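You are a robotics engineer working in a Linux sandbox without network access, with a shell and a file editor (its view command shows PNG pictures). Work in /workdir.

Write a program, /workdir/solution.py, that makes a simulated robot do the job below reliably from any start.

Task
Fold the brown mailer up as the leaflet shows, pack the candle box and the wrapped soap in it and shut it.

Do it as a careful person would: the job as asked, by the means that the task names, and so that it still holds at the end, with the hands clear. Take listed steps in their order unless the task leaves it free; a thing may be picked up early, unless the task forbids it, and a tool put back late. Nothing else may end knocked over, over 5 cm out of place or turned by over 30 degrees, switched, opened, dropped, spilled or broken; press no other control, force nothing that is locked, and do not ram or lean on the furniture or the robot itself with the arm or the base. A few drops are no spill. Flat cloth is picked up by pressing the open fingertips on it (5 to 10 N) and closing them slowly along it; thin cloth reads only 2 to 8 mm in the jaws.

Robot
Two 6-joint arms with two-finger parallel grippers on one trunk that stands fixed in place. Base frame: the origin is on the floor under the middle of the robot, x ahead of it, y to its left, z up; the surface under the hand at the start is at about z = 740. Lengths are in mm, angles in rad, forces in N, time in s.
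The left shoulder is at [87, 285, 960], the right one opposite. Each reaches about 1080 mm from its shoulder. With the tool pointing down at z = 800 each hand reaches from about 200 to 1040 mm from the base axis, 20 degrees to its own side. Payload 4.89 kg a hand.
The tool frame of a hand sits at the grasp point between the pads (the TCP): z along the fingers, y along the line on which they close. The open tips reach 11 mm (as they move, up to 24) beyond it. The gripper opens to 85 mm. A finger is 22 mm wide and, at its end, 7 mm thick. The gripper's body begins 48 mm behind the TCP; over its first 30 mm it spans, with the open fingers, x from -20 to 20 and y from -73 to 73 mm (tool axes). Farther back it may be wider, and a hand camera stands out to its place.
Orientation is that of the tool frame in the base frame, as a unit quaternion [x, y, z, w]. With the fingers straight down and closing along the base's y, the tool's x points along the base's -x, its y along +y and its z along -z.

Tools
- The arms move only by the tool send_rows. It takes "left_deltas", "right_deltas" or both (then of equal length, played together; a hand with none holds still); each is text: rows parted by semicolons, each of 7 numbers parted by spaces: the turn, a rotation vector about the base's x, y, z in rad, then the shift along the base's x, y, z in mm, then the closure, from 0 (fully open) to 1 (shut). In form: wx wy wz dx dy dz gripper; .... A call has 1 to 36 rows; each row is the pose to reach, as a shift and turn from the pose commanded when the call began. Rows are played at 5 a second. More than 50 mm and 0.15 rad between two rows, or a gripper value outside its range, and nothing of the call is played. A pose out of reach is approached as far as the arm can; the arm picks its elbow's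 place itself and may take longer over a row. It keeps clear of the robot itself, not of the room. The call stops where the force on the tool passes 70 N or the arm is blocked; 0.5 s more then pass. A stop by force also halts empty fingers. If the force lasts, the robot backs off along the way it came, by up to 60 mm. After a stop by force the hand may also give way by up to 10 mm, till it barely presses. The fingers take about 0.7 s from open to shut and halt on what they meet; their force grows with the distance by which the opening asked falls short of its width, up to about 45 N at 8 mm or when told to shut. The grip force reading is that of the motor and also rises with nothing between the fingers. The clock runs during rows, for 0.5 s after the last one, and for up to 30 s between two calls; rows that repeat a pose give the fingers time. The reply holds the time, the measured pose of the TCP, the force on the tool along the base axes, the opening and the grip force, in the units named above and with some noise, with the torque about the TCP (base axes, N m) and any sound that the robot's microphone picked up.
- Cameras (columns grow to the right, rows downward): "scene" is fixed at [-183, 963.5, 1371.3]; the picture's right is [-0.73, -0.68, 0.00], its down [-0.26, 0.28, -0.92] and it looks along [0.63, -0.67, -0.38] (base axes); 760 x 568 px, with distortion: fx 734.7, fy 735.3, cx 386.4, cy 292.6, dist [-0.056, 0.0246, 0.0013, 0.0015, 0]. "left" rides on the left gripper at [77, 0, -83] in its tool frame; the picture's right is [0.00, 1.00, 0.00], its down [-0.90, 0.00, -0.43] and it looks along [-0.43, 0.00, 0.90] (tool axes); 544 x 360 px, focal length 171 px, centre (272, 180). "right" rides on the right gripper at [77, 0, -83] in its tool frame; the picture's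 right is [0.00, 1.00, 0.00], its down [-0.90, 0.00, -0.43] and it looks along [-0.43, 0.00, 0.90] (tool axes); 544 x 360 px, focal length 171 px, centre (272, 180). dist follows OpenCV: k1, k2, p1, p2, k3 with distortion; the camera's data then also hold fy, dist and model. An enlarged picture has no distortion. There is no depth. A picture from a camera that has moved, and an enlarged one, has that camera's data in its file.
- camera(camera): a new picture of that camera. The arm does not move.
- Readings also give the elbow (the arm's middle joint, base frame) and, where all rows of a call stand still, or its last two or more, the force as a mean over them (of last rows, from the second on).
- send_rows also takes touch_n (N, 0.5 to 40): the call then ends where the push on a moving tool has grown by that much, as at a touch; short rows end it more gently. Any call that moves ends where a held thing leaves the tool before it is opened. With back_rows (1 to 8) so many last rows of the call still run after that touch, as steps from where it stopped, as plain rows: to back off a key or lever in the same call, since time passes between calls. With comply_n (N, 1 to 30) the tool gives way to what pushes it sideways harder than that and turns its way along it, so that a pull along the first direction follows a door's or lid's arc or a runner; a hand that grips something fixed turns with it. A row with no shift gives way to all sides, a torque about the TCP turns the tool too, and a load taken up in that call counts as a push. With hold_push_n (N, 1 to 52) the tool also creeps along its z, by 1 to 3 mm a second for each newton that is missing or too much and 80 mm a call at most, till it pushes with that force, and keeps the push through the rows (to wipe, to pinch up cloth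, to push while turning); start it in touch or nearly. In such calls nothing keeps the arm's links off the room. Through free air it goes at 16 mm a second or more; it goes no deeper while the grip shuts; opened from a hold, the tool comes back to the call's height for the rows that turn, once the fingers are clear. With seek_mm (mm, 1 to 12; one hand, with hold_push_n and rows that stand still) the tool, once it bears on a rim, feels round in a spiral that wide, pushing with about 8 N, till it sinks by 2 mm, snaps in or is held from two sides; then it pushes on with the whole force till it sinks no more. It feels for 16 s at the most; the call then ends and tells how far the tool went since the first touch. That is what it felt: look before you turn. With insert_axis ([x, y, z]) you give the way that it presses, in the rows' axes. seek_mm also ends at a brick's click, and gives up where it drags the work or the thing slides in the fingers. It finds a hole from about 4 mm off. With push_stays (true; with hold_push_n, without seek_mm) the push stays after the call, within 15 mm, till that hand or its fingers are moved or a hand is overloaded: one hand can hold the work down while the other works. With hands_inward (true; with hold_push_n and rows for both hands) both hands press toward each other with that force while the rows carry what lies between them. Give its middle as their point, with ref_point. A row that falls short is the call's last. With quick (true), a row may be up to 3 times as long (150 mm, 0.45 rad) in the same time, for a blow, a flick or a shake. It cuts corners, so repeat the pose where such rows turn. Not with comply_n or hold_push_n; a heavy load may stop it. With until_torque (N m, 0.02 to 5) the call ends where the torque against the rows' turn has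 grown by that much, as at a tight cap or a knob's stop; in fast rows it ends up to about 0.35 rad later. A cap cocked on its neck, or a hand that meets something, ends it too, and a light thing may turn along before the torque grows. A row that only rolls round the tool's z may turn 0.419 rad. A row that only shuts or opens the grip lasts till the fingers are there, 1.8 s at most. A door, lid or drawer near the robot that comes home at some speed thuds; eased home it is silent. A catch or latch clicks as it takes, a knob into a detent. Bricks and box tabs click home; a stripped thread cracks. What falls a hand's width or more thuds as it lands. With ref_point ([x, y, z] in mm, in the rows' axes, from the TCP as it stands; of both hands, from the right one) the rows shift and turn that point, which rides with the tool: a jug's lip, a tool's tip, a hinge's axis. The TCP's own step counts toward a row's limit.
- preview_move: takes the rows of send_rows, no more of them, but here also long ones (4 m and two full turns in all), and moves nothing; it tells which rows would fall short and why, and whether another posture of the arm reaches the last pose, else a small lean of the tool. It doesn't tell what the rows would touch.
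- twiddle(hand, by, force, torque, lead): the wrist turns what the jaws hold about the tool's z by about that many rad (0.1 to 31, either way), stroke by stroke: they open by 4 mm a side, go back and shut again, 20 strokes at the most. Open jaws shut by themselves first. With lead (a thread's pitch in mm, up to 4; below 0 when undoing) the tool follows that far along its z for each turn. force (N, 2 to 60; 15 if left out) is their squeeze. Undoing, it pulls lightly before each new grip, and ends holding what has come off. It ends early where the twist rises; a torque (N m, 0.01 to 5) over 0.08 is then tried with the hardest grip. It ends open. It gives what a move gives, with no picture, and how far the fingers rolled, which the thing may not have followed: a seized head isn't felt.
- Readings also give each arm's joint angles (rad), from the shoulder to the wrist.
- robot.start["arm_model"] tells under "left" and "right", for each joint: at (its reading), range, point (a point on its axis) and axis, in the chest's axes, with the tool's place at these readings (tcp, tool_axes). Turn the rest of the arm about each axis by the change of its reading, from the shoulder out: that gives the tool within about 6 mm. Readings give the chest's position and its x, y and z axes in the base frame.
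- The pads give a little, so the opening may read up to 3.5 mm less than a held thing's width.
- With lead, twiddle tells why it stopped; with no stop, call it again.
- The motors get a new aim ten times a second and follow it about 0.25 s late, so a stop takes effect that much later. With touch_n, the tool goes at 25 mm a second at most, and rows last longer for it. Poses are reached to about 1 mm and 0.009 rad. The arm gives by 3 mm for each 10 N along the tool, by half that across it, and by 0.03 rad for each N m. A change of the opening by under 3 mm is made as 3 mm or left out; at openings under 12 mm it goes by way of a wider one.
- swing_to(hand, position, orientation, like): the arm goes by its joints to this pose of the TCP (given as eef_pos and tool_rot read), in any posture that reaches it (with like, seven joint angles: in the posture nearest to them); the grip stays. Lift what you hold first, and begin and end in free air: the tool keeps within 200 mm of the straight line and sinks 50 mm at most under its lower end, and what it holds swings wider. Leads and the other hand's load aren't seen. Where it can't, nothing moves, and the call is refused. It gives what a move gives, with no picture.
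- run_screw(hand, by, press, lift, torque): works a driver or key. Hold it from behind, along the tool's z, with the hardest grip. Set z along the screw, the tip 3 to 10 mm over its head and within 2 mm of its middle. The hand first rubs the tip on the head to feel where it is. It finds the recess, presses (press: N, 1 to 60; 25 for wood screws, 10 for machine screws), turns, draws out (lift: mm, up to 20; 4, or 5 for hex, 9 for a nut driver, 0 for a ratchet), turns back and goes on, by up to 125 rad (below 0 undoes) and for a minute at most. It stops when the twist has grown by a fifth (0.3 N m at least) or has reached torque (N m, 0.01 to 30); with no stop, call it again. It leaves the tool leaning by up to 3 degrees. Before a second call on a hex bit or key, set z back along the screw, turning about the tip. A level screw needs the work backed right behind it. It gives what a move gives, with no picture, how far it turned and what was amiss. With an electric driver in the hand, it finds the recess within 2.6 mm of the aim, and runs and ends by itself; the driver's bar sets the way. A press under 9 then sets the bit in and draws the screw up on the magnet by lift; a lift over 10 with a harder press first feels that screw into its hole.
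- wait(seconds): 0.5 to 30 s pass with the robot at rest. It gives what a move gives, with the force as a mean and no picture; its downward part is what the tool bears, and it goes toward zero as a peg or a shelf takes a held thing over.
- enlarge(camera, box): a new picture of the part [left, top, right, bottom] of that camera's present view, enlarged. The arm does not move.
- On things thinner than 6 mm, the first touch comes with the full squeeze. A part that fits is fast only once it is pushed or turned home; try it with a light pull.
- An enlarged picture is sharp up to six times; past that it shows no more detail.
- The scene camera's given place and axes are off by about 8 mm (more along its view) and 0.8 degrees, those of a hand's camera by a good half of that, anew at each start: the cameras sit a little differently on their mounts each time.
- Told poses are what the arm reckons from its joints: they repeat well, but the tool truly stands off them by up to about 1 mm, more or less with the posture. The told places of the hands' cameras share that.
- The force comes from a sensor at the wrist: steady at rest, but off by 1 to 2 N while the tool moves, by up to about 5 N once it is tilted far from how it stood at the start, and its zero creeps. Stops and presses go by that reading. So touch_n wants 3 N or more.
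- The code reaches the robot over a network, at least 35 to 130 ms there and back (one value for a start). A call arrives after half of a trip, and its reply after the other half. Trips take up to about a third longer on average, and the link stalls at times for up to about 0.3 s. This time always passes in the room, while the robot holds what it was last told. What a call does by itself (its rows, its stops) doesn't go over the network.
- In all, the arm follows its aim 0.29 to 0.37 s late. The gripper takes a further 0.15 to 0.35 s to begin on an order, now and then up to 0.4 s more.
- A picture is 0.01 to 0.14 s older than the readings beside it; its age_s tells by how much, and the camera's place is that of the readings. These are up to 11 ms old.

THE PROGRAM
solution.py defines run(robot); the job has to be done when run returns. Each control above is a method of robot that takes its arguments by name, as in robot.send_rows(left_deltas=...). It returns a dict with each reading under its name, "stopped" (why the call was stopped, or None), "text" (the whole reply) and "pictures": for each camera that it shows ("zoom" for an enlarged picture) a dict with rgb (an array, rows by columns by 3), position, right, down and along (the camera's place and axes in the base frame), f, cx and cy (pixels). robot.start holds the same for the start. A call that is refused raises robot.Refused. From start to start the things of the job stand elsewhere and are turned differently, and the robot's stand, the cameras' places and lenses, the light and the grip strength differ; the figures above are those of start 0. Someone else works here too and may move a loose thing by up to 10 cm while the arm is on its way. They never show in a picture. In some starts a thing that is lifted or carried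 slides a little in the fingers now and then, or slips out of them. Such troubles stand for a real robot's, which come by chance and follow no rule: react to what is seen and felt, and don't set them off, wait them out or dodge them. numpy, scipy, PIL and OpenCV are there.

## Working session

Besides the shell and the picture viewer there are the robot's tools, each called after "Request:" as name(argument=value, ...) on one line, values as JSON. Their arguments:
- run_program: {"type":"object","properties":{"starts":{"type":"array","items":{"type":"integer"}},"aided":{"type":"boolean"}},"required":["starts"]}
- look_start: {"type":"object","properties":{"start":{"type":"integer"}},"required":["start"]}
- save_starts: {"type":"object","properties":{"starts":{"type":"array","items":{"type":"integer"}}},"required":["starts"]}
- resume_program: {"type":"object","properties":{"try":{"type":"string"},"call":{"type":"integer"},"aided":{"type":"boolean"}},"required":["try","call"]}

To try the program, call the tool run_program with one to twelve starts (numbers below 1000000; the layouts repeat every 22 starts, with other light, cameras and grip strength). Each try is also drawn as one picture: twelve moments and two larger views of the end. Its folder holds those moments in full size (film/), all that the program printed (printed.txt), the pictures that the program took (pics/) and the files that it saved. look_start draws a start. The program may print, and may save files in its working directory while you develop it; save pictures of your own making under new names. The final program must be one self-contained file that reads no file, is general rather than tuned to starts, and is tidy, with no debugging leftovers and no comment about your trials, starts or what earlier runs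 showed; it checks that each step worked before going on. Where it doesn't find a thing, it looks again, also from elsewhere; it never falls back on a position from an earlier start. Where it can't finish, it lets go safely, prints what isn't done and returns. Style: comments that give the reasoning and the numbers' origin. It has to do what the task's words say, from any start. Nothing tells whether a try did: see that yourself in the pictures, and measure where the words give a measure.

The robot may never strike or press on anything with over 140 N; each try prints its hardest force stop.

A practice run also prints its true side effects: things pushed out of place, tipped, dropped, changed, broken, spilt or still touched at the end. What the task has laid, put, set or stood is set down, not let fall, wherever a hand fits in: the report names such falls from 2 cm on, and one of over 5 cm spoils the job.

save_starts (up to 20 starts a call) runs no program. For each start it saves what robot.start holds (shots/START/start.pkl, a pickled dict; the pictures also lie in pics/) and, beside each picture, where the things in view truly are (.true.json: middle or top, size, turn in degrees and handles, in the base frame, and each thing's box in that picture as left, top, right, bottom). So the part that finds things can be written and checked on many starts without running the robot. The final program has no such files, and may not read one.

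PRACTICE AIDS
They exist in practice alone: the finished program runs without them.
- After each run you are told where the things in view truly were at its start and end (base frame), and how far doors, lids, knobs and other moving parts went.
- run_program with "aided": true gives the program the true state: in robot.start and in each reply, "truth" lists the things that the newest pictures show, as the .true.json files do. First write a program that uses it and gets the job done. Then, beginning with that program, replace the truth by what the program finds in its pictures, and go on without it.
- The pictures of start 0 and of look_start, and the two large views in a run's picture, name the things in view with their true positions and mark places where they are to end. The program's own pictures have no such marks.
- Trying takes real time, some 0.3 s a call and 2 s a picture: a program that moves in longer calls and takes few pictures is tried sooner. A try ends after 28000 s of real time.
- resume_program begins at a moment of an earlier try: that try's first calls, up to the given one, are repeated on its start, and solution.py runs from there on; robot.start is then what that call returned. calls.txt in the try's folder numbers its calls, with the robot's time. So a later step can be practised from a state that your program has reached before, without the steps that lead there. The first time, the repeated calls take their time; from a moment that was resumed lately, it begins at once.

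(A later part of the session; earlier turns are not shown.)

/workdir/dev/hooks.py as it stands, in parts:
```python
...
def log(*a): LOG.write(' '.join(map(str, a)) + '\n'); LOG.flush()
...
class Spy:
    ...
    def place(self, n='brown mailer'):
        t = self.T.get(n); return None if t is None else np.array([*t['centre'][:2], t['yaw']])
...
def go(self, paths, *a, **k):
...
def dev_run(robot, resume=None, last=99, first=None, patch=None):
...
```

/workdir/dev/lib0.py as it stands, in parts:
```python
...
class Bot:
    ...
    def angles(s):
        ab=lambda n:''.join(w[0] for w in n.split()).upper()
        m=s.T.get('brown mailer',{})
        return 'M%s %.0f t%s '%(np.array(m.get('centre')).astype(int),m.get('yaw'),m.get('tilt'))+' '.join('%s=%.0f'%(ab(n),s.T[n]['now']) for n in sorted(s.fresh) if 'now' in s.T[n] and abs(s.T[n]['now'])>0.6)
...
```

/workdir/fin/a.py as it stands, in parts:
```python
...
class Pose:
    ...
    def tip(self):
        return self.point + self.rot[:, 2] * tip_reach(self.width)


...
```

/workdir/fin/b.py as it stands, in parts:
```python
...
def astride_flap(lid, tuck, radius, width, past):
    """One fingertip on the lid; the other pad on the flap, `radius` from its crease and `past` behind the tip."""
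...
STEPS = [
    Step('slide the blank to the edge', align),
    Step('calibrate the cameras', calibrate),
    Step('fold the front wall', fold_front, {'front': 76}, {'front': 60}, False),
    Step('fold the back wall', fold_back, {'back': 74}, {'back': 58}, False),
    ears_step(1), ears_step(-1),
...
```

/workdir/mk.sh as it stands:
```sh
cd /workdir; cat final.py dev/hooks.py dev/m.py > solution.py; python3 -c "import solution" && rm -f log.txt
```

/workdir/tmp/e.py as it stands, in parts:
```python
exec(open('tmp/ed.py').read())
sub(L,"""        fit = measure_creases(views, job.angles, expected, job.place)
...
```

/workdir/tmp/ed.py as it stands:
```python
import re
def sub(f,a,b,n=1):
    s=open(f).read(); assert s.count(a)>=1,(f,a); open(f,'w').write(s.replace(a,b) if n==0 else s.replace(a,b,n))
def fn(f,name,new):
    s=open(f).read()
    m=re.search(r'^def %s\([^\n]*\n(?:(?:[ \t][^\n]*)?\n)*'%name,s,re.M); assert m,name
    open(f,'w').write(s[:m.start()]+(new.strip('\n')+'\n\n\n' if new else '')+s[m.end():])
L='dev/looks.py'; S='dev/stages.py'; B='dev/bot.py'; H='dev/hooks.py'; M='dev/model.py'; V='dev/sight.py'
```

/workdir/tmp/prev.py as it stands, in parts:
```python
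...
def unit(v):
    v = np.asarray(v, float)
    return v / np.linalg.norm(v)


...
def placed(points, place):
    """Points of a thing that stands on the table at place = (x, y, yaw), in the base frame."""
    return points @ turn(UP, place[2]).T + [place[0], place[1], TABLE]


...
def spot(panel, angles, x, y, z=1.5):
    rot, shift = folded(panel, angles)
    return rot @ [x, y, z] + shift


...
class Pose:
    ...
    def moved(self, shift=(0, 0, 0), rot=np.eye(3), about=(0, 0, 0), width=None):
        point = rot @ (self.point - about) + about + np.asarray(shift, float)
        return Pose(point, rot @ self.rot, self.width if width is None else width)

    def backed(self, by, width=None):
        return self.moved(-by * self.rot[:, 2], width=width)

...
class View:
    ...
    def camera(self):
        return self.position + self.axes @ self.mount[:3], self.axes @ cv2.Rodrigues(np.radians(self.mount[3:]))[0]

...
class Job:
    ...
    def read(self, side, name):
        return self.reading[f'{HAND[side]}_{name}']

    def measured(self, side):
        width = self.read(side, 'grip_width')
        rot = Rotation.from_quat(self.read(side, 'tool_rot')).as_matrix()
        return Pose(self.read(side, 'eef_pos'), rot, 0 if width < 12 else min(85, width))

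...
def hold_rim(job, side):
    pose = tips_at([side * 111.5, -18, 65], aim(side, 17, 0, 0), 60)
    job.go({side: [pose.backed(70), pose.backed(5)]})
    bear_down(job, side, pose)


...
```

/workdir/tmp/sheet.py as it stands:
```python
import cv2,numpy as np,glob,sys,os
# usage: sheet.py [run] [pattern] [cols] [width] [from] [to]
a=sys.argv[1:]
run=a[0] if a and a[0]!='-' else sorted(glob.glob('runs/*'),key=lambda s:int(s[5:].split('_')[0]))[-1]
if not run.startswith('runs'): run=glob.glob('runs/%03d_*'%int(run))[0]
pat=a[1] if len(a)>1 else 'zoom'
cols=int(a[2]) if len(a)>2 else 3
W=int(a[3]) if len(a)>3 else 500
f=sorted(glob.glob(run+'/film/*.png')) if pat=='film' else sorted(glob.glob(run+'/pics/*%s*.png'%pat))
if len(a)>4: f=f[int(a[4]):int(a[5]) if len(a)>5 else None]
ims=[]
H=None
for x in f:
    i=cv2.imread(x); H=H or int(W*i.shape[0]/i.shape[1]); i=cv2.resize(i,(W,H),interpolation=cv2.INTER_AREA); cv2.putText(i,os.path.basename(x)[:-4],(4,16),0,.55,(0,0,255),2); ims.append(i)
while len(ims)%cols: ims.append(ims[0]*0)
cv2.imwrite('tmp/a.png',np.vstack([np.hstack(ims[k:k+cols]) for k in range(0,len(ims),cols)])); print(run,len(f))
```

```bash
cd /workdir; cat > dev/m.py <<'EOF'


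def zoom(job, point, half=70):
    p = job.robot.start['pictures']['scene'] if 'scene' in job.robot.start.get('pictures', {}) else None
    if p is None:
        p = ZC.setdefault('p', None) or job.robot.camera(camera='scene')['pictures']['scene']; ZC['p'] = p
    w = placed(np.array([point], float), job.place)[0] - p['position']
    u = p['cx'] + p['f'] * (w @ p['right']) / (w @ p['along']); v = p['cy'] + p['f'] * (w @ p['down']) / (w @ p['along'])
    job.robot.enlarge(camera='scene', box=[int(u - half), int(v - half * .75), int(u + half), int(v + half * .75)])
ZC = {}


def shut_test(job):
    hold_rim(job, -1)
    lid, tuck = job.angles['lid'], job.angles['tuck']
    low = min(lid + 10, 55)
    curl = ((lid, tuck, 61, 85, 13), (lid + 3, tuck + 4, 54, 85, 13), (low, 100, 54, 85, 10),
            (low, 112, 46, 70, 0), (low, 122, 33, 54, 0))
    start = astride_flap(*curl[0])
    job.go({1: [start.moved((120, -30, 70)), start.moved((0, -10, 50)), start.backed(15)]})
    for k in [curl[0]] + [k for a, b in zip(curl, curl[1:]) for k in np.linspace(a, b, 5)[1:]]:
        log('key', np.round(k))
        job.go({1: [astride_flap(*k)]}, step=6)
        zoom(job, (15, -10, 160), 80)
    raise SystemExit


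def run(robot):
    STEPS[13] = STEPS[13]._replace(action=shut_test)
    try: dev_run(robot, resume=('064_start2210', 13))
    except SystemExit: pass
EOF
sh mk.sh
```

```text
(no output)
```

Request:
resume_program(try="064_start2210", call=272, aided=true)

```text
start 2210: the program ran to its end; ended at 771 s after 40 calls; force stops 0; side effects: farm mailer lid is still touched; farm mailer flap is still touched; farm mailer left side is still touched; farm mailer left roll is still touched; picture: runs/065_start2210/film.png
truly, at the start (base frame, mm): brown mailer middle [646.0, 32.0, 741.0], turned -72.0 degrees; candle box middle [645.0, 362.0, 749.0], turned -120.0 degrees; brown mailer inside top [650.0, 33.0, 743.0], turned -72.0 degrees; wrapped soap middle [587.0, -336.0, 750.0], turned -48.0 degrees; brown mailer right front ear middle [601.0, -123.0, 741.0], turned to -0.0 degrees (shut 90.0, open 0.0); brown mailer right inner wall middle [712.0, -167.0, 741.0], turned to 0.0 degrees (shut 90.0, open 0.0); brown mailer left inner wall middle [580.0, 230.0, 741.0], turned to 0.0 degrees (shut 90.0, open 0.0); brown mailer right wall top middle [701.0, -134.0, 741.0], turned to 0.0 degrees (shut 90.0, open 0.0); brown mailer left wall top middle [591.0, 198.0, 741.0], turned to 0.0 degrees (shut 90.0, open 0.0); brown mailer right outer wall middle [690.0, -101.0, 741.0], turned to 0.0 degrees (shut 90.0, open 0.0); brown mailer left back ear middle [691.0, 186.0, 741.0], turned to 0.0 degrees (shut 90.0, open 0.0); brown mailer left outer wall middle [602.0, 165.0, 741.0], turned to 0.0 degrees (shut 90.0, open 0.0); brown mailer left lid wing middle [784.0, 204.0, 741.0], turned to 0.0 degrees (shut 90.0, open 0.0); brown mailer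 front wall middle [558.0, 2.0, 741.0], turned to 0.0 degrees (shut 90.0, open 0.0); brown mailer left front ear middle [517.0, 129.0, 741.0], turned to -0.0 degrees (shut 90.0, open 0.0); brown mailer right back ear middle [775.0, -65.0, 741.0], turned to 0.0 degrees (shut 90.0, open 0.0)
truly, at the end (base frame, mm): brown mailer middle [671.0, -3.0, 741.0], turned -92.0 degrees; candle box middle [667.0, -1.0, 752.0], turned -92.0 degrees; wrapped soap middle [665.0, -4.0, 771.0], turned -91.0 degrees; brown mailer left wall top middle [674.0, 101.0, 804.0], turned to 93.9 degrees (shut 90.0, open 0.0); brown mailer tuck flap middle [664.0, -3.0, 887.0], turned to 124.9 degrees (shut 90.0, open 0.0); brown mailer lid middle [704.0, -4.0, 858.0], turned to 25.5 degrees (shut 90.0, open 0.0); brown mailer left lid wing middle [685.0, 93.0, 848.0], turned to 91.0 degrees (shut 90.0, open 0.0); brown mailer left outer wall middle [674.0, 105.0, 773.0], turned to 90.4 degrees (shut 90.0, open 0.0); brown mailer right lid wing middle [680.0, -99.0, 848.0], turned to 93.0 degrees (shut 90.0, open 0.0); brown mailer back wall middle [732.0, -4.0, 773.0], turned to 91.2 degrees (shut 90.0, open 0.0); brown mailer right wall top middle [668.0, -108.0, 804.0], turned to 93.4 degrees (shut 90.0, open 0.0); brown mailer front wall middle [609.0, -1.0, 773.0], turned to 89.5 degrees (shut 90.0, open 0.0); brown mailer right inner wall middle [668.0, -104.0, 773.0], turned to 85.9 degrees (shut 90.0, open 0.0); brown mailer right outer wall middle [668.0, -111.0, 773.0], turned to 89.6 degrees (shut 90.0, open 0.0); brown mailer right front ear middle [634.0, -107.0, 772.0], turned to 89.5 degrees (shut 90.0, open 0.0); mailer leaflet middle [1129.0, 59.0, 873.0], turned -96.0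 degrees
truly, parts that move: brown mailer right front ear turns from 90 (shut) to 0 (open) degrees: -0 at the start, -12.4 to 161 on the way, 89.5 at the end; brown mailer right inner wall turns from 90 (shut) to 0 (open) degrees: 0 at the start, 0 to 108.5 on the way, 85.9 at the end; brown mailer left inner wall turns from 90 (shut) to 0 (open) degrees: 0 at the start, 0 to 109.1 on the way, 85.4 at the end; brown mailer right wall top turns from 90 (shut) to 0 (open) degrees: 0 at the start, -0.1 to 97.8 on the way, 93.4 at the end; brown mailer left wall top turns from 90 (shut) to 0 (open) degrees: 0 at the start, -0.3 to 98.8 on the way, 93.9 at the end; brown mailer right outer wall turns from 90 (shut) to 0 (open) degrees: 0 at the start, 0 to 90.4 on the way, 89.6 at the end; brown mailer left back ear turns from 90 (shut) to 0 (open) degrees: 0 at the start, -16.6 to 161.3 on the way, 90 at the end; brown mailer left outer wall turns from 90 (shut) to 0 (open) degrees: 0 at the start, 0 to 90.4 on the way, 90.4 at the end
```

```bash
cd /workdir; cat runs/065_start2210/log.txt | cut -c1-150; python3 tmp/sheet.py runs/065_start2210 zoom 4 400 1 17
```

```text
STEP 13 shut the lid from call 272 t=733
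  hold_rim:7 #273 l[-113 -18 70] F[-0 -0 2] w59 g0 (-0) d[1 -2 0] Lt=94 Lw=91 Lo=90 Li=86 Lfe=90 Lbe=90 L=25 F=90 B=90 T=40 Rw=93 Rt=94
  bear_down:2 #274 l[-112 -17 63] F[-1 -4 32] w62 g11 (0) d[2 -2 0] 
  shut_test:7 #275 r[15 -4 182] F[-1 1 -2] w85 g0 (33) d[2 -2 0] 
key [24. 42. 61. 85. 13.]
  shut_test:10 #276 r[16 -11 169] F[-0 2 -1] w85 g0 (33) d[2 -2 0] 
key [25. 43. 59. 85. 13.]
  shut_test:10 #279 r[16 -11 166] F[-1 2 -0] w85 g0 (32) d[2 -2 0] 
key [26. 44. 58. 85. 13.]
  shut_test:10 #281 r[16 -12 163] F[-1 1 -0] w85 g0 (32) d[2 -2 0] 
key [27. 45. 56. 85. 13.]
  shut_test:10 #283 r[16 -12 160] F[-0 1 0] w85 g0 (33) d[2 -2 0] 
key [27. 46. 54. 85. 13.]
  shut_test:10 #285 r[16 -12 158] F[0 0 2] w86 g0 (32) d[2 -2 0] T=43
key [29. 60. 54. 85. 12.]
  shut_test:10 #287 r[16 -14 148] F[-1 -0 4] w86 g1 (32) d[2 -2 0] T=56
key [31. 73. 54. 85. 12.]
  shut_test:10 #289 r[16 -14 138] F[-1 -1 6] w86 g0 (32) d[2 -2 0] T=67 L=28
key [33. 87. 54. 85. 11.]
  shut_test:10 #291 r[15 -10 128] F[0 -2 10] w87 g2 (32) d[2 -2 0] T=79
key [ 34. 100.  54.  85.  10.]
  shut_test:10 #293 r[15 -3 117] F[-0 -0 13] w88 g4 (32) d[2 -2 0] T=92
key [ 34. 103.  52.  81.   8.]
  shut_test:10 #295 r[16 -1 119] F[0 2 12] w85 g12 (32) d[2 -2 0] T=97 L=24
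key [ 34. 106.  50.  78.   5.]
  shut_test:10 #297 r[15 1 122] F[-0 2 14] w82 g13 (32) d[2 -2 0] L=21
key [ 34. 109.  48.  74.   2.]
  shut_test:10 #299 r[15 3 123] F[-2 3 14] w78 g12 (32) d[2 -2 0] T=100 L=18
key [ 34. 112.  46.  70.   0.]
  shut_test:10 #301 r[16 8 125] F[-2 11 11] w74 g21 (32) d[2 -2 0] T=104 L=15
key [ 34. 114.  43.  66.   0.]
  shut_test:10 #303 r[17 9 126] F[2 10 12] w70 g16 (32) d[3 -4 -1] T=110 L=12
key [ 34. 117.  40.  62.   0.]
      >> stopped in row 1 (right hand): the held thing left the tool; the commanded pose is now the measured one
      >> stopped in row 1 (right hand): the held thing left the tool; the commanded pose is now the measured one
  shut_test:10 #307 r[15 2 120] F[1 -0 1] w62 g1 (32) d[3 -5 -2] T=119 L=28
key [ 34. 120.  36.  58.   0.]
  shut_test:10 #309 r[15 4 121] F[-1 3 -0] w58 g4 (32) d[3 -5 -2] T=123 L=26
key [ 34. 122.  33.  54.   0.]
  shut_test:10 #311 r[15 5 123] F[-1 4 -1] w55 g4 (32) d[3 -5 -2] T=125
runs/065_start2210 16
```

View /workdir/tmp/a.png

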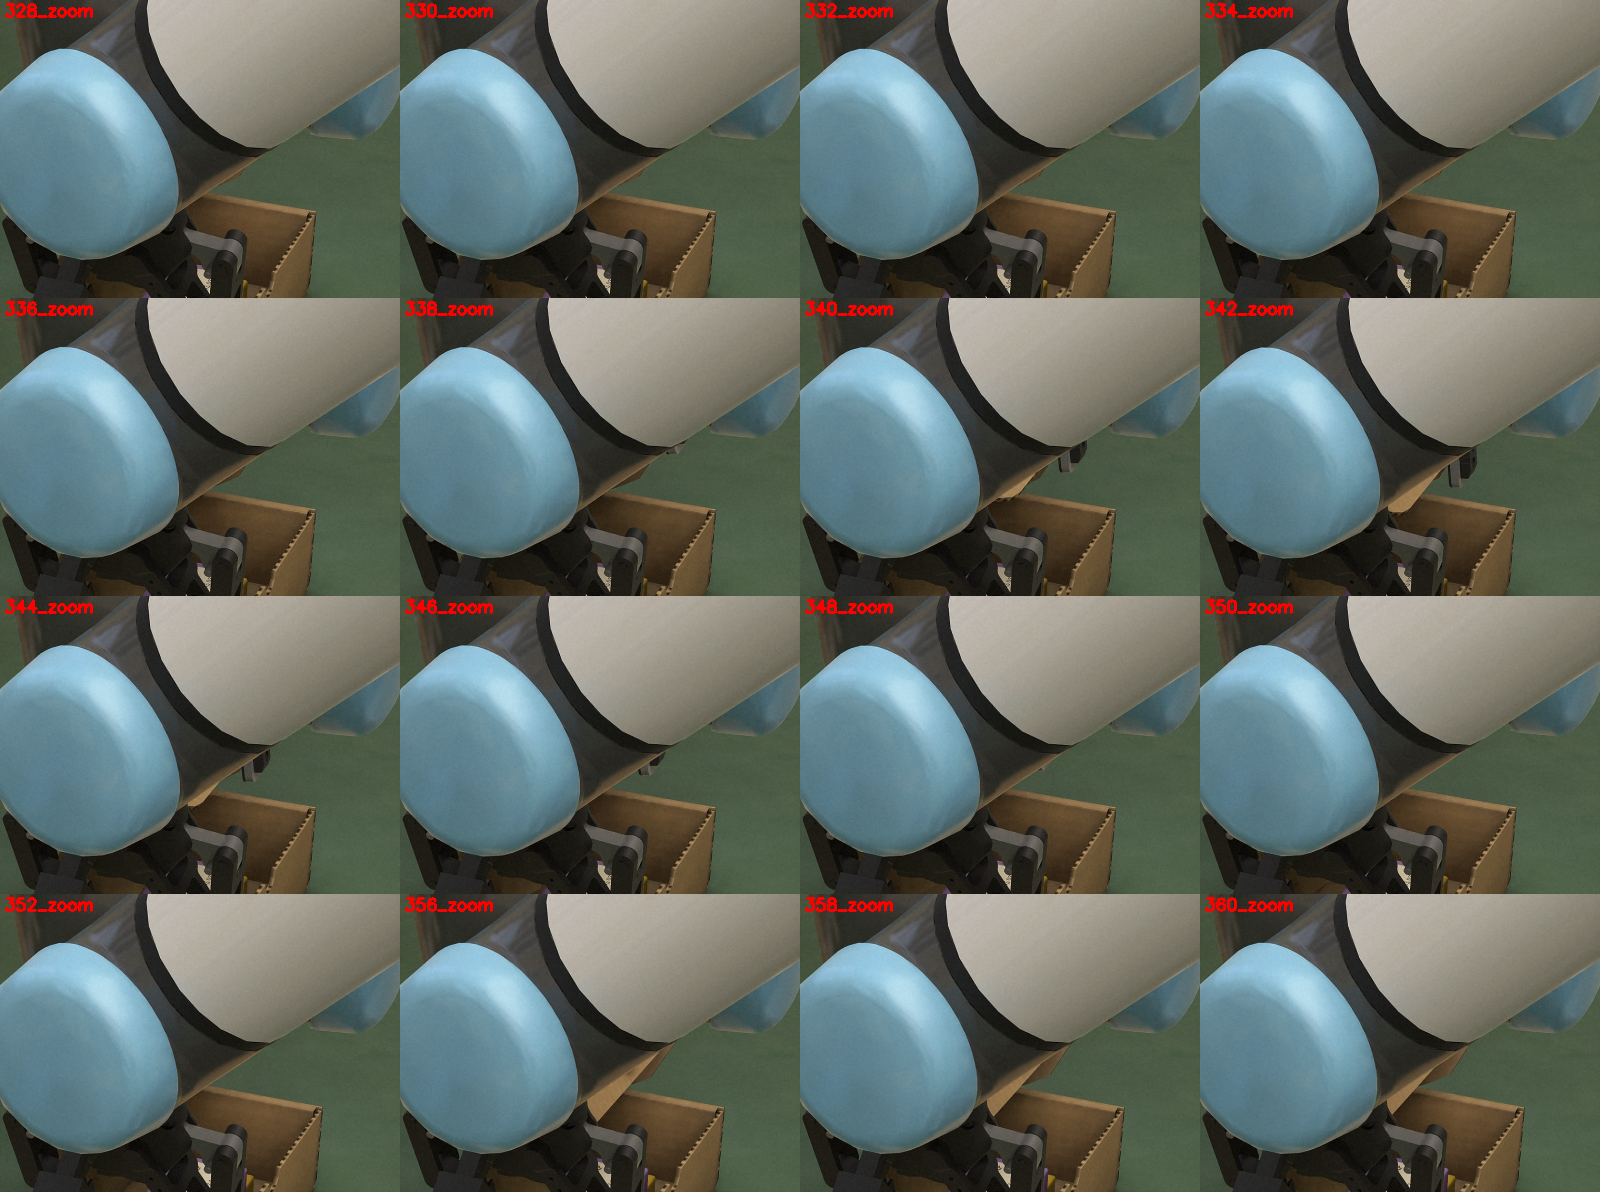

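```bash
cd /workdir; cat > dev/m.py <<'EOF'


def where(job):
    r = job.robot; A = r.A; pl = r.place(); m = job.measured(1)
    ang = {k: A[k] for k in ('back', 'lid', 'tuck')}
    def tool(p): return (placed(p[None], pl)[0] - m.tip()) @ m.rot
    end = tool(spot('tuck', ang, 15, 298, 0)); cr = tool(spot('tuck', ang, 15, 244.1, 0)); hg = tool(spot('lid', ang, 15, 124.3, 0))
    s = np.sign(end[1]); w = job.read(1, 'grip_width')
    d = unit(cr[1:] - hg[1:]); q = np.array([-s * w / 2, 0]) - hg[1:]
    alpha = np.degrees(np.arctan2(s * (end[1] - cr[1]), end[2] - cr[2]))
    log('      end: off pad %.1f past %.1f  alpha %.0f | crease past %.0f | rear tip: r %.0f off %.1f | L %.0f T %.0f B %.0f' % (w / 2 - s * end[1], -end[2], alpha, -cr[2], q @ d, -s * (q[0] * d[1] - q[1] * d[0]) * -1, ang['lid'], ang['tuck'], ang['back']))


def shut_test(job):
    hold_rim(job, -1)
    lid, tuck = job.angles['lid'], job.angles['tuck']
    low = min(lid + 10, 55)
    curl = ((lid, tuck, 61, 85, 13), (lid + 3, tuck + 4, 54, 85, 13), (low, 100, 54, 85, 20),
            (low, 128, 54, 80, 20), (low, 124, 33, 54, 0))
    enter = ((62, 122, 32, 54, 0), (67, 117, 31, 54, 0), (72, 111, 27, 54, 0), (76, 106, 22, 54, 0))
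    start = astride_flap(*curl[0])
    job.go({1: [start.moved((120, -30, 70)), start.moved((0, -10, 50)), start.backed(15)]})
    for k in [curl[0]] + [k for a, b in zip(curl, curl[1:]) for k in np.linspace(a, b, 5)[1:]] + list(np.linspace(curl[-1], enter[0], 4)[1:]) + list(enter[1:]):
        log('key', np.round(k))
        job.go({1: [astride_flap(*k)]}, step=6)
        where(job)
    raise SystemExit


def run(robot):
    STEPS[13] = STEPS[13]._replace(action=shut_test)
    try: dev_run(robot, resume=('064_start*', 13))
    except SystemExit: pass
EOF
sh mk.sh
```

```text
(no output)
```

Request:
resume_program(try="064_start2210", call=272, aided=true)

```text
start 2210: the program ran to its end; ended at 786 s after 32 calls; force stops 0; side effects: farm mailer lid is still touched; farm mailer flap is still touched; farm mailer left side is still touched; farm mailer left roll is still touched; picture: runs/066_start2210/film.png
truly, at the start (base frame, mm): brown mailer middle [646.0, 32.0, 741.0], turned -72.0 degrees; candle box middle [645.0, 362.0, 749.0], turned -120.0 degrees; brown mailer inside top [650.0, 33.0, 743.0], turned -72.0 degrees; wrapped soap middle [587.0, -336.0, 750.0], turned -48.0 degrees; brown mailer right front ear middle [601.0, -123.0, 741.0], turned to -0.0 degrees (shut 90.0, open 0.0); brown mailer right inner wall middle [712.0, -167.0, 741.0], turned to 0.0 degrees (shut 90.0, open 0.0); brown mailer left inner wall middle [580.0, 230.0, 741.0], turned to 0.0 degrees (shut 90.0, open 0.0); brown mailer right wall top middle [701.0, -134.0, 741.0], turned to 0.0 degrees (shut 90.0, open 0.0); brown mailer left wall top middle [591.0, 198.0, 741.0], turned to 0.0 degrees (shut 90.0, open 0.0); brown mailer right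 outer wall middle [690.0, -101.0, 741.0], turned to 0.0 degrees (shut 90.0, open 0.0); brown mailer left back ear middle [691.0, 186.0, 741.0], turned to 0.0 degrees (shut 90.0, open 0.0); brown mailer left outer wall middle [602.0, 165.0, 741.0], turned to 0.0 degrees (shut 90.0, open 0.0); brown mailer left lid wing middle [784.0, 204.0, 741.0], turned to 0.0 degrees (shut 90.0, open 0.0); brown mailer front wall middle [558.0, 2.0, 741.0], turned to 0.0 degrees (shut 90.0, open 0.0); brown mailer left front ear middle [517.0, 129.0, 741.0], turned to -0.0 degrees (shut 90.0, open 0.0); brown mailer right back ear middle [775.0, -65.0, 741.0], turned to 0.0 degrees (shut 90.0, open 0.0)
truly, at the end (base frame, mm): brown mailer middle [676.0, -4.0, 741.0], turned -90.0 degrees; candle box middle [673.0, -2.0, 752.0], turned -90.0 degrees; brown mailer inside top [680.0, -4.0, 743.0], turned -90.0 degrees; wrapped soap middle [671.0, -6.0, 771.0], turned -90.0 degrees; brown mailer left wall top middle [677.0, 101.0, 804.0], turned to 92.1 degrees (shut 90.0, open 0.0); brown mailer left lid wing middle [672.0, 93.0, 802.0], turned to 91.0 degrees (shut 90.0, open 0.0); brown mailer tuck flap middle [624.0, -4.0, 815.0], turned to 110.3 degrees (shut 90.0, open 0.0); brown mailer lid middle [680.0, -4.0, 824.0], turned to 69.7 degrees (shut 90.0, open 0.0); brown mailer left outer wall middle [677.0, 104.0, 773.0], turned to 90.1 degrees (shut 90.0, open 0.0); brown mailer left front ear middle [643.0, 101.0, 772.0], turned to 89.7 degrees (shut 90.0, open 0.0); brown mailer left inner wall middle [677.0, 97.0, 773.0], turned to 87.2 degrees (shut 90.0, open 0.0); brown mailer front wall middle [614.0, -4.0, 773.0], turned to 89.5 degrees (shut 90.0, open 0.0);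 brown mailer right lid wing middle [670.0, -100.0, 802.0], turned to 93.0 degrees (shut 90.0, open 0.0); brown mailer right wall top middle [675.0, -109.0, 804.0], turned to 92.8 degrees (shut 90.0, open 0.0); brown mailer back wall middle [737.0, -5.0, 773.0], turned to 91.2 degrees (shut 90.0, open 0.0); brown mailer right front ear middle [641.0, -109.0, 772.0], turned to 89.5 degrees (shut 90.0, open 0.0)
truly, parts that move: brown mailer right front ear turns from 90 (shut) to 0 (open) degrees: -0 at the start, -0 to 89.5 on the way, 89.5 at the end; brown mailer right inner wall turns from 90 (shut) to 0 (open) degrees: 0 at the start, 0 to 86.5 on the way, 86.5 at the end; brown mailer left inner wall turns from 90 (shut) to 0 (open) degrees: 0 at the start, 0 to 87.2 on the way, 87.2 at the end; brown mailer right wall top turns from 90 (shut) to 0 (open) degrees: 0 at the start, 0 to 93.5 on the way, 92.8 at the end; brown mailer left wall top turns from 90 (shut) to 0 (open) degrees: 0 at the start, 0 to 93.9 on the way, 92.1 at the end; brown mailer right outer wall turns from 90 (shut) to 0 (open) degrees: 0 at the start, 0 to 89.6 on the way, 89.6 at the end; brown mailer left back ear turns from 90 (shut) to 0 (open) degrees: 0 at the start, 0 to 0 on the way, 0 at the end; brown mailer left outer wall turns from 90 (shut) to 0 (open) degrees: 0 at the start, 0 to 90.4 on the way, 90.1 at the end
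```

```bash
cd /workdir; cat > tmp/k.sh <<'EOF'
d=$(ls -d runs/* | sort | tail -1); echo $d
awk '/^key/{if(l)print l; l=$0; next} /shut_test:/{sub(/.*r\[/,"r["); l=l" "$0; next} /end:/{gsub(/  +/," "); l=l $0; next} />>/{l=l" >>"; next} {print} END{print l}' $d/log.txt | sed 's/\. / /g; s/  */ /g' | cut -c1-210
EOF
sh tmp/k.sh
```

```text
runs/066_start2210
RESUME ('064_start2210', 13)
STEP 13 shut the lid from call 272 t=733
 hold_rim:7 #273 l[-113 -18 70] F[-0 -0 2] w60 g0 (0) d[1 -2 0] Lt=94 Lw=91 Lo=90 Li=86 L=26 F=90 B=90 T=40 Rw=93 Rt=94 Ri=86 Ro=90
 bear_down:2 #274 l[-112 -17 63] F[-0 -3 33] w62 g11 (0) d[2 -1 0] 
 r[16 -4 181] F[-1 2 -0] w85 g0 (33) d[2 -1 0] 
key [24 42 61 85 13.] r[15 -12 168] F[-0 1 -1] w85 g0 (33) d[2 -1 0] end: off pad 5.3 past 12.0 alpha 86 | crease past 15 | rear tip: r 91 off 3.0 | L 26 T 40 B 90
key [25 43 59 85 13.] r[16 -12 166] F[-0 2 -1] w85 g0 (33) d[2 -1 0] end: off pad 4.2 past 14.7 alpha 87 | crease past 18 | rear tip: r 88 off 1.9 | L 26 T 40 B 90
key [26 44 58 85 13.] r[16 -12 163] F[-1 2 -0] w85 g0 (33) d[2 -1 0] end: off pad 2.7 past 17.5 alpha 87 | crease past 20 | rear tip: r 86 off 0.9 | L 26 T 40 B 90
key [27 45 56 85 13.] r[16 -12 160] F[0 1 1] w85 g0 (33) d[2 -1 0] end: off pad 2.3 past 19.1 alpha 87 | crease past 22 | rear tip: r 84 off -0.2 | L 25 T 41 B 90
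key [27 46 54 85 13.] r[15 -12 158] F[0 2 3] w86 g0 (32) d[2 -1 0] T=44 end: off pad 2.4 past 19.4 alpha 84 | crease past 25 | rear tip: r 82 off -1.5 | L 25 T 44 B 90
key [29 60 54 85 15.] r[15 -14 146] F[-2 -0 3] w86 g0 (32) d[2 -1 0] T=58 L=27 end: off pad 2.3 past 20.4 alpha 77 | crease past 33 | rear tip: r 76 off -1.2 | L 27 T 58 B 89
key [31 73 54 85 16.] r[15 -14 132] F[0 -1 4] w86 g1 (33) d[2 -1 0] T=71 L=30 end: off pad 2.3 past 21.8 alpha 69 | crease past 41 | rear tip: r 69 off -1.1 | L 30 T 71 B 89
key [33 87 54 85 18.] r[15 -10 119] F[-0 -2 5] w86 g0 (32) d[2 -1 0] T=83 end: off pad 2.3 past 25.9 alpha 62 | crease past 52 | rear tip: r 59 off -1.1 | L 31 T 83 B 89
key [ 34 100 54 85 20.] r[15 -5 108] F[-1 -5 8] w86 g0 (32) d[2 -1 0] L=33 T=94 B=88 end: off pad 2.0 past 27.5 alpha 52 | crease past 61 | rear tip: r 48 off -0.8 | L 33 T 94 B 88
key [ 34 107 54 84 20.] >> r[15 -1 107] F[2 -8 18] w85 g4 (32) d[2 -1 0] L=36 B=85 end: off pad 1.4 past 27.3 alpha 51 | crease past 61 | rear tip: r 48 off -0.5 | L 36 T 95 B 85
key [ 34 114 54 82 20.] >> r[15 3 107] F[4 -16 30] w83 g2 (31) d[2 0 0] T=98 end: off pad 1.3 past 27.3 alpha 50 | crease past 62 | rear tip: r 47 off -0.0 | L 35 T 98 B 85
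key [ 34 121 54 81 20.] r[15 9 108] F[7 -17 38] w83 g8 (31) d[2 5 2] L=34 end: off pad 2.4 past 26.6 alpha 49 | crease past 62 | rear tip: r 47 off -0.8 | L 34 T 99 B 85
key [ 34 128 54 80 20.] >> r[15 13 110] F[9 -21 51] w82 g4 (30) d[2 5 2] Lt=92 L=31 T=102 end: off pad 2.2 past 26.1 alpha 46 | crease past 63 | rear tip: r 46 off -0.4 | L 31 T 102 B 85
key [ 34 127 49 74 15.] r[15 16 113] F[3 -2 32] w77 g12 (32) d[2 5 2] L=25 T=107 Li=87 B=87 end: off pad 1.5 past 24.5 alpha 43 | crease past 64 | rear tip: r 46 off 0.2 | L 25 T 107 B 87
key [ 34 126 44 67 10.] >> r[15 9 107] F[-3 2 4] w68 g3 (33) d[2 5 2] L=34 T=122 B=91 end: off pad -0.3 past -0.9 alpha 9 | crease past 52 | rear tip: r 42 off -1.0 | L 34 T 122 B 91
key [ 34 125 38 60 5.] >> r[15 7 114] F[1 4 1] w60 g4 (33) d[3 2 1] L=32 end: off pad -1.8 past -8.3 alpha 7 | crease past 45 | rear tip: r 49 off -0.3 | L 32 T 123 B 91
key [ 34 124 33 54 0.] >> r[15 7 124] F[1 0 5] w55 g3 (32) d[4 0 0] T=120 end: off pad -2.7 past -15.8 alpha 7 | crease past 38 | rear tip: r 58 off -0.5 | L 31 T 120 B 90
key [ 44 123 33 54 0.] r[15 -3 113] F[-2 1 3] w55 g2 (32) d[4 0 0] T=122 L=40 end: off pad -1.9 past -15.8 alpha 5 | crease past 38 | rear tip: r 56 off -0.6 | L 40 T 122 B 91
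key [ 53 123 32 54 0.] r[15 -10 102] F[-1 -0 4] w55 g3 (32) d[4 0 0] L=48 end: off pad -1.7 past -15.7 alpha 4 | crease past 38 | rear tip: r 56 off -0.6 | L 48 T 122 B 91
key [ 62 122 32 54 0.] r[15 -15 91] F[-0 1 3] w55 g3 (33) d[4 0 0] L=57 end: off pad -2.1 past -15.1 alpha 5 | crease past 39 | rear tip: r 56 off -0.7 | L 57 T 122 B 91
key [ 67 117 31 54 0] r[15 -19 86] F[-3 3 3] w56 g4 (33) d[4 0 0] T=118 L=62 end: off pad -3.4 past -15.1 alpha 11 | crease past 38 | rear tip: r 59 off -0.5 | L 62 T 118 B 91
key [ 72 111 27 54 0] r[15 -23 81] F[-1 4 5] w56 g6 (32) d[4 0 0] T=114 L=66 end: off pad -4.2 past -17.4 alpha 12 | crease past 35 | rear tip: r 61 off -0.9 | L 66 T 114 B 91
key [ 76 106 22 54 0] r[15 -26 78] F[0 4 5] w56 g6 (32) d[4 0 0] T=110 L=70 end: off pad -4.9 past -22.3 alpha 11 | crease past 31 | rear tip: r 62 off -0.8 | L 70 T 110 B 91
```

```bash
cd /workdir; python3 - <<'EOF'
exec(open('tmp/ed.py').read())
sub('dev/m.py',"""(low, 100, 54, 85, 20),
            (low, 128, 54, 80, 20), (low, 124, 33, 54, 0))""","""(low, 100, 54, 85, 10),
            (low, 112, 46, 70, 0), (low, 122, 33, 54, 0))""")
sub('dev/m.py',"""+ list(np.linspace(curl[-1], enter[0], 4)[1:]) + list(enter[1:]):""",":")
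EOF
sh mk.sh
```

```text
(no output)
```

Request:
resume_program(try="064_start2210", call=272, aided=true)

```text
start 2210: the program ran to its end; ended at 770 s after 22 calls; force stops 0; side effects: farm mailer lid is still touched; farm mailer flap is still touched; farm mailer left side is still touched; farm mailer left roll is still touched; picture: runs/067_start2210/film.png
truly, at the start (base frame, mm): brown mailer middle [646.0, 32.0, 741.0], turned -72.0 degrees; candle box middle [645.0, 362.0, 749.0], turned -120.0 degrees; brown mailer inside top [650.0, 33.0, 743.0], turned -72.0 degrees; wrapped soap middle [587.0, -336.0, 750.0], turned -48.0 degrees; brown mailer right front ear middle [601.0, -123.0, 741.0], turned to -0.0 degrees (shut 90.0, open 0.0); brown mailer right inner wall middle [712.0, -167.0, 741.0], turned to 0.0 degrees (shut 90.0, open 0.0); brown mailer left inner wall middle [580.0, 230.0, 741.0], turned to 0.0 degrees (shut 90.0, open 0.0); brown mailer right wall top middle [701.0, -134.0, 741.0], turned to 0.0 degrees (shut 90.0, open 0.0); brown mailer left wall top middle [591.0, 198.0, 741.0], turned to 0.0 degrees (shut 90.0, open 0.0); brown mailer right outer wall middle [690.0, -101.0, 741.0], turned to 0.0 degrees (shut 90.0, open 0.0); brown mailer left back ear middle [691.0, 186.0, 741.0], turned to 0.0 degrees (shut 90.0, open 0.0); brown mailer left outer wall middle [602.0, 165.0, 741.0], turned to 0.0 degrees (shut 90.0, open 0.0); brown mailer left lid wing middle [784.0, 204.0, 741.0], turned to 0.0 degrees (shut 90.0, open 0.0); brown mailer front wall middle [558.0, 2.0, 741.0], turned to 0.0 degrees (shut 90.0, open 0.0); brown mailer left front ear middle [517.0, 129.0, 741.0], turned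 to -0.0 degrees (shut 90.0, open 0.0); brown mailer right back ear middle [775.0, -65.0, 741.0], turned to 0.0 degrees (shut 90.0, open 0.0)
truly, at the end (base frame, mm): brown mailer middle [672.0, -2.0, 742.0], turned -91.0 degrees; candle box middle [669.0, 0.0, 752.0], turned -91.0 degrees; brown mailer inside top [676.0, -2.0, 743.0], turned -91.0 degrees; wrapped soap middle [667.0, -4.0, 772.0], turned -91.0 degrees; brown mailer left wall top middle [675.0, 102.0, 804.0], turned to 93.9 degrees (shut 90.0, open 0.0); brown mailer tuck flap middle [663.0, -2.0, 884.0], turned to 124.5 degrees (shut 90.0, open 0.0); brown mailer lid middle [704.0, -3.0, 857.0], turned to 27.3 degrees (shut 90.0, open 0.0); brown mailer left lid wing middle [685.0, 94.0, 847.0], turned to 91.0 degrees (shut 90.0, open 0.0); brown mailer left outer wall middle [675.0, 106.0, 773.0], turned to 90.4 degrees (shut 90.0, open 0.0); brown mailer right lid wing middle [681.0, -98.0, 847.0], turned to 93.0 degrees (shut 90.0, open 0.0); brown mailer back wall middle [733.0, -4.0, 773.0], turned to 91.2 degrees (shut 90.0, open 0.0); brown mailer right wall top middle [670.0, -108.0, 804.0], turned to 93.5 degrees (shut 90.0, open 0.0); brown mailer front wall middle [611.0, -1.0, 773.0], turned to 89.5 degrees (shut 90.0, open 0.0); brown mailer right inner wall middle [670.0, -104.0, 773.0], turned to 85.8 degrees (shut 90.0, open 0.0); brown mailer right outer wall middle [670.0, -111.0, 773.0], turned to 89.6 degrees (shut 90.0, open 0.0); mailer leaflet middle [1129.0, 59.0, 873.0], turned -96.0 degrees
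truly, parts that move: brown mailer right front ear turns from 90 (shut) to 0 (open) degrees: -0 at the start, -0 to -0 on the way, -0 at the end; brown mailer right inner wall turns from 90 (shut) to 0 (open) degrees: 0 at the start, 0 to 85.8 on the way, 85.8 at the end; brown mailer left inner wall turns from 90 (shut) to 0 (open) degrees: 0 at the start, 0 to 85.5 on the way, 85.5 at the end; brown mailer right wall top turns from 90 (shut) to 0 (open) degrees: 0 at the start, 0 to 93.5 on the way, 93.5 at the end; brown mailer left wall top turns from 90 (shut) to 0 (open) degrees: 0 at the start, 0 to 93.9 on the way, 93.9 at the end; brown mailer right outer wall turns from 90 (shut) to 0 (open) degrees: 0 at the start, 0 to 89.6 on the way, 89.6 at the end; brown mailer left back ear turns from 90 (shut) to 0 (open) degrees: 0 at the start, 0 to 0 on the way, 0 at the end; brown mailer left outer wall turns from 90 (shut) to 0 (open) degrees: 0 at the start, 0 to 90.4 on the way, 90.4 at the end
```

```bash
cd /workdir; sh tmp/k.sh
```

```text
runs/067_start2210
RESUME ('064_start2210', 13)
STEP 13 shut the lid from call 272 t=733
 hold_rim:7 #273 l[-113 -18 70] F[-0 -0 2] w60 g0 (0) d[1 -2 0] Lt=94 Lw=91 Lo=90 Li=86 L=26 F=90 B=90 T=40 Rw=93 Rt=94 Ri=86 Ro=90
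 bear_down:2 #274 l[-112 -17 63] F[-0 -3 33] w62 g11 (0) d[2 -1 0] 
 r[16 -4 181] F[-1 2 -0] w85 g0 (33) d[2 -1 0] 
key [24 42 61 85 13.] r[15 -12 168] F[-0 1 -1] w85 g0 (33) d[2 -1 0] end: off pad 5.3 past 12.0 alpha 86 | crease past 15 | rear tip: r 91 off 3.0 | L 26 T 40 B 90
key [25 43 59 85 13.] r[16 -12 166] F[-1 2 -0] w85 g0 (33) d[2 -1 0] end: off pad 4.2 past 14.6 alpha 87 | crease past 18 | rear tip: r 89 off 2.0 | L 26 T 40 B 90
key [26 44 58 85 13.] r[16 -12 163] F[-1 2 -0] w85 g0 (33) d[2 -1 0] end: off pad 2.7 past 17.5 alpha 87 | crease past 20 | rear tip: r 86 off 0.9 | L 26 T 40 B 90
key [27 45 56 85 13.] r[16 -12 160] F[0 1 1] w85 g0 (33) d[2 -1 0] end: off pad 2.3 past 19.1 alpha 87 | crease past 22 | rear tip: r 84 off -0.2 | L 25 T 41 B 90
key [27 46 54 85 13.] r[15 -12 158] F[0 2 3] w86 g0 (32) d[2 -1 0] T=44 end: off pad 2.4 past 19.4 alpha 84 | crease past 25 | rear tip: r 82 off -1.5 | L 25 T 44 B 90
key [29 60 54 85 12.] r[15 -14 148] F[-2 -1 5] w86 g1 (32) d[2 -1 0] T=56 L=27 end: off pad 2.5 past 19.9 alpha 79 | crease past 31 | rear tip: r 78 off -0.8 | L 27 T 56 B 89
key [31 73 54 85 12.] r[15 -12 137] F[1 -1 8] w87 g3 (33) d[2 -1 0] T=68 end: off pad 2.8 past 20.2 alpha 71 | crease past 38 | rear tip: r 71 off 0.2 | L 28 T 68 B 89
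key [33 87 54 85 11.] r[15 -9 129] F[2 -2 11] w88 g4 (33) d[2 -1 0] T=80 L=29 end: off pad 3.2 past 20.4 alpha 63 | crease past 44 | rear tip: r 64 off 1.6 | L 29 T 80 B 89
key [ 34 100 54 85 10.] r[15 -3 116] F[-0 -1 12] w88 g4 (32) d[2 -1 0] T=94 end: off pad 2.6 past 21.2 alpha 50 | crease past 56 | rear tip: r 50 off 1.8 | L 29 T 94 B 89
key [ 34 103 52 81 8.] r[15 -1 118] F[1 2 11] w86 g11 (33) d[2 -1 0] T=98 L=24 end: off pad 2.8 past 20.5 alpha 48 | crease past 57 | rear tip: r 50 off 2.4 | L 24 T 98 B 91
key [ 34 106 50 78 5.] r[15 2 121] F[0 3 14] w81 g13 (32) d[2 -1 0] T=100 L=21 end: off pad 2.6 past 20.4 alpha 48 | crease past 57 | rear tip: r 53 off 1.0 | L 21 T 100 B 91
key [ 34 109 48 74 2.] r[15 4 122] F[-1 4 12] w77 g12 (32) d[2 -1 0] L=19 end: off pad 2.1 past 21.0 alpha 47 | crease past 58 | rear tip: r 53 off -0.8 | L 19 T 102 B 91
key [ 34 112 46 70 0.] r[16 8 124] F[-1 10 11] w74 g18 (33) d[2 -2 0] T=105 L=15 end: off pad 1.3 past 20.6 alpha 45 | crease past 59 | rear tip: r 53 off 0.3 | L 15 T 105 B 91
key [ 34 114 43 66 0.] r[16 3 120] F[-0 1 6] w64 g3 (32) d[2 -4 -1] T=118 L=25 end: off pad -1.4 past -0.8 alpha 19 | crease past 50 | rear tip: r 51 off -0.2 | L 25 T 118 B 91
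key [ 34 117 40 62 0.] >> r[15 4 120] F[2 3 1] w62 g4 (32) d[2 -4 -1] end: off pad -2.2 past -3.4 alpha 15 | crease past 49 | rear tip: r 51 off 0.1 | L 26 T 120 B 91
key [ 34 120 36 58 0.] >> r[15 4 121] F[2 3 1] w58 g4 (32) d[2 -4 -1] T=122 L=27 end: off pad -2.4 past -8.3 alpha 10 | crease past 45 | rear tip: r 53 off -0.4 | L 27 T 122 B 91
key [ 34 122 33 54 0.] r[15 5 123] F[1 3 0] w54 g4 (32) d[2 -4 -1] T=124 end: off pad -2.2 past -12.2 alpha 6 | crease past 41 | rear tip: r 55 off -0.1 | L 27 T 124 B 91
```

```bash
cd /workdir; python3 - <<'EOF'
exec(open('tmp/ed.py').read())
sub('dev/m.py',"""((lid, tuck, 61, 85, 13), (lid + 3, tuck + 4, 54, 85, 13), (low, 100, 54, 85, 10),""","""((lid, tuck, 62, 85, 10), (lid, tuck, 54, 85, 10), (low, 100, 54, 85, 5),""")
sub('dev/m.py',"""np.linspace(a, b, 5)[1:]] :""","""np.linspace(a, b, 5)[1:]] + list(np.linspace(curl[-1], enter[0], 3)[1:]) + list(enter[1:]):""")
EOF
sh mk.sh
```

```text
(no output)
```

Request:
resume_program(try="064_start2210", call=272, aided=true)

```text
start 2210: the program ran to its end; ended at 777 s after 27 calls; force stops 0; side effects: farm mailer lid is still touched; farm mailer flap is still touched; farm mailer left side is still touched; farm mailer left roll is still touched; picture: runs/068_start2210/film.png
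truly, at the start (base frame, mm): brown mailer middle [646.0, 32.0, 741.0], turned -72.0 degrees; candle box middle [645.0, 362.0, 749.0], turned -120.0 degrees; brown mailer inside top [650.0, 33.0, 743.0], turned -72.0 degrees; wrapped soap middle [587.0, -336.0, 750.0], turned -48.0 degrees; brown mailer right front ear middle [601.0, -123.0, 741.0], turned to -0.0 degrees (shut 90.0, open 0.0); brown mailer right inner wall middle [712.0, -167.0, 741.0], turned to 0.0 degrees (shut 90.0, open 0.0); brown mailer left inner wall middle [580.0, 230.0, 741.0], turned to 0.0 degrees (shut 90.0, open 0.0); brown mailer right wall top middle [701.0, -134.0, 741.0], turned to 0.0 degrees (shut 90.0, open 0.0); brown mailer left wall top middle [591.0, 198.0, 741.0], turned to 0.0 degrees (shut 90.0, open 0.0); brown mailer right outer wall middle [690.0, -101.0, 741.0], turned to 0.0 degrees (shut 90.0, open 0.0); brown mailer left back ear middle [691.0, 186.0, 741.0], turned to 0.0 degrees (shut 90.0, open 0.0); brown mailer left outer wall middle [602.0, 165.0, 741.0], turned to 0.0 degrees (shut 90.0, open 0.0); brown mailer left lid wing middle [784.0, 204.0, 741.0], turned to 0.0 degrees (shut 90.0, open 0.0); brown mailer front wall middle [558.0, 2.0, 741.0], turned to 0.0 degrees (shut 90.0, open 0.0); brown mailer left front ear middle [517.0, 129.0, 741.0], turned to -0.0 degrees (shut 90.0, open 0.0); brown mailer right back ear middle [775.0, -65.0, 741.0], turned to 0.0 degrees (shut 90.0, open 0.0)
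truly, at the end (base frame, mm): brown mailer middle [674.0, -2.0, 741.0], turned -91.0 degrees; candle box middle [671.0, 0.0, 752.0], turned -90.0 degrees; brown mailer inside top [678.0, -2.0, 743.0], turned -91.0 degrees; wrapped soap middle [669.0, -4.0, 771.0], turned -90.0 degrees; brown mailer left wall top middle [675.0, 102.0, 804.0], turned to 93.9 degrees (shut 90.0, open 0.0); brown mailer left lid wing middle [670.0, 94.0, 802.0], turned to 91.0 degrees (shut 90.0, open 0.0); brown mailer tuck flap middle [623.0, -2.0, 816.0], turned to 111.8 degrees (shut 90.0, open 0.0); brown mailer lid middle [678.0, -2.0, 824.0], turned to 69.5 degrees (shut 90.0, open 0.0); brown mailer left outer wall middle [675.0, 106.0, 773.0], turned to 90.1 degrees (shut 90.0, open 0.0); brown mailer left inner wall middle [675.0, 99.0, 773.0], turned to 85.5 degrees (shut 90.0, open 0.0); brown mailer left front ear middle [641.0, 103.0, 772.0], turned to 89.7 degrees (shut 90.0, open 0.0); brown mailer front wall middle [612.0, -2.0, 773.0], turned to 89.5 degrees (shut 90.0, open 0.0); brown mailer right lid wing middle [668.0, -98.0, 803.0], turned to 93.0 degrees (shut 90.0, open 0.0); brown mailer right wall top middle [673.0, -107.0, 804.0], turned to 93.5 degrees (shut 90.0, open 0.0); brown mailer back wall middle [735.0, -3.0, 773.0], turned to 91.2 degrees (shut 90.0, open 0.0); brown mailer right inner wall middle [673.0, -104.0, 773.0], turned to 85.9 degrees (shut 90.0, open 0.0)
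truly, parts that move: brown mailer right front ear turns from 90 (shut) to 0 (open) degrees: -0 at the start, -0 to -0 on the way, -0 at the end; brown mailer right inner wall turns from 90 (shut) to 0 (open) degrees: 0 at the start, 0 to 85.9 on the way, 85.9 at the end; brown mailer left inner wall turns from 90 (shut) to 0 (open) degrees: 0 at the start, 0 to 85.5 on the way, 85.5 at the end; brown mailer right wall top turns from 90 (shut) to 0 (open) degrees: 0 at the start, 0 to 93.5 on the way, 93.5 at the end; brown mailer left wall top turns from 90 (shut) to 0 (open) degrees: 0 at the start, 0 to 93.9 on the way, 93.9 at the end; brown mailer right outer wall turns from 90 (shut) to 0 (open) degrees: 0 at the start, 0 to 89.6 on the way, 89.6 at the end; brown mailer left back ear turns from 90 (shut) to 0 (open) degrees: 0 at the start, 0 to 0 on the way, 0 at the end; brown mailer left outer wall turns from 90 (shut) to 0 (open) degrees: 0 at the start, 0 to 90.4 on the way, 90.1 at the end
```

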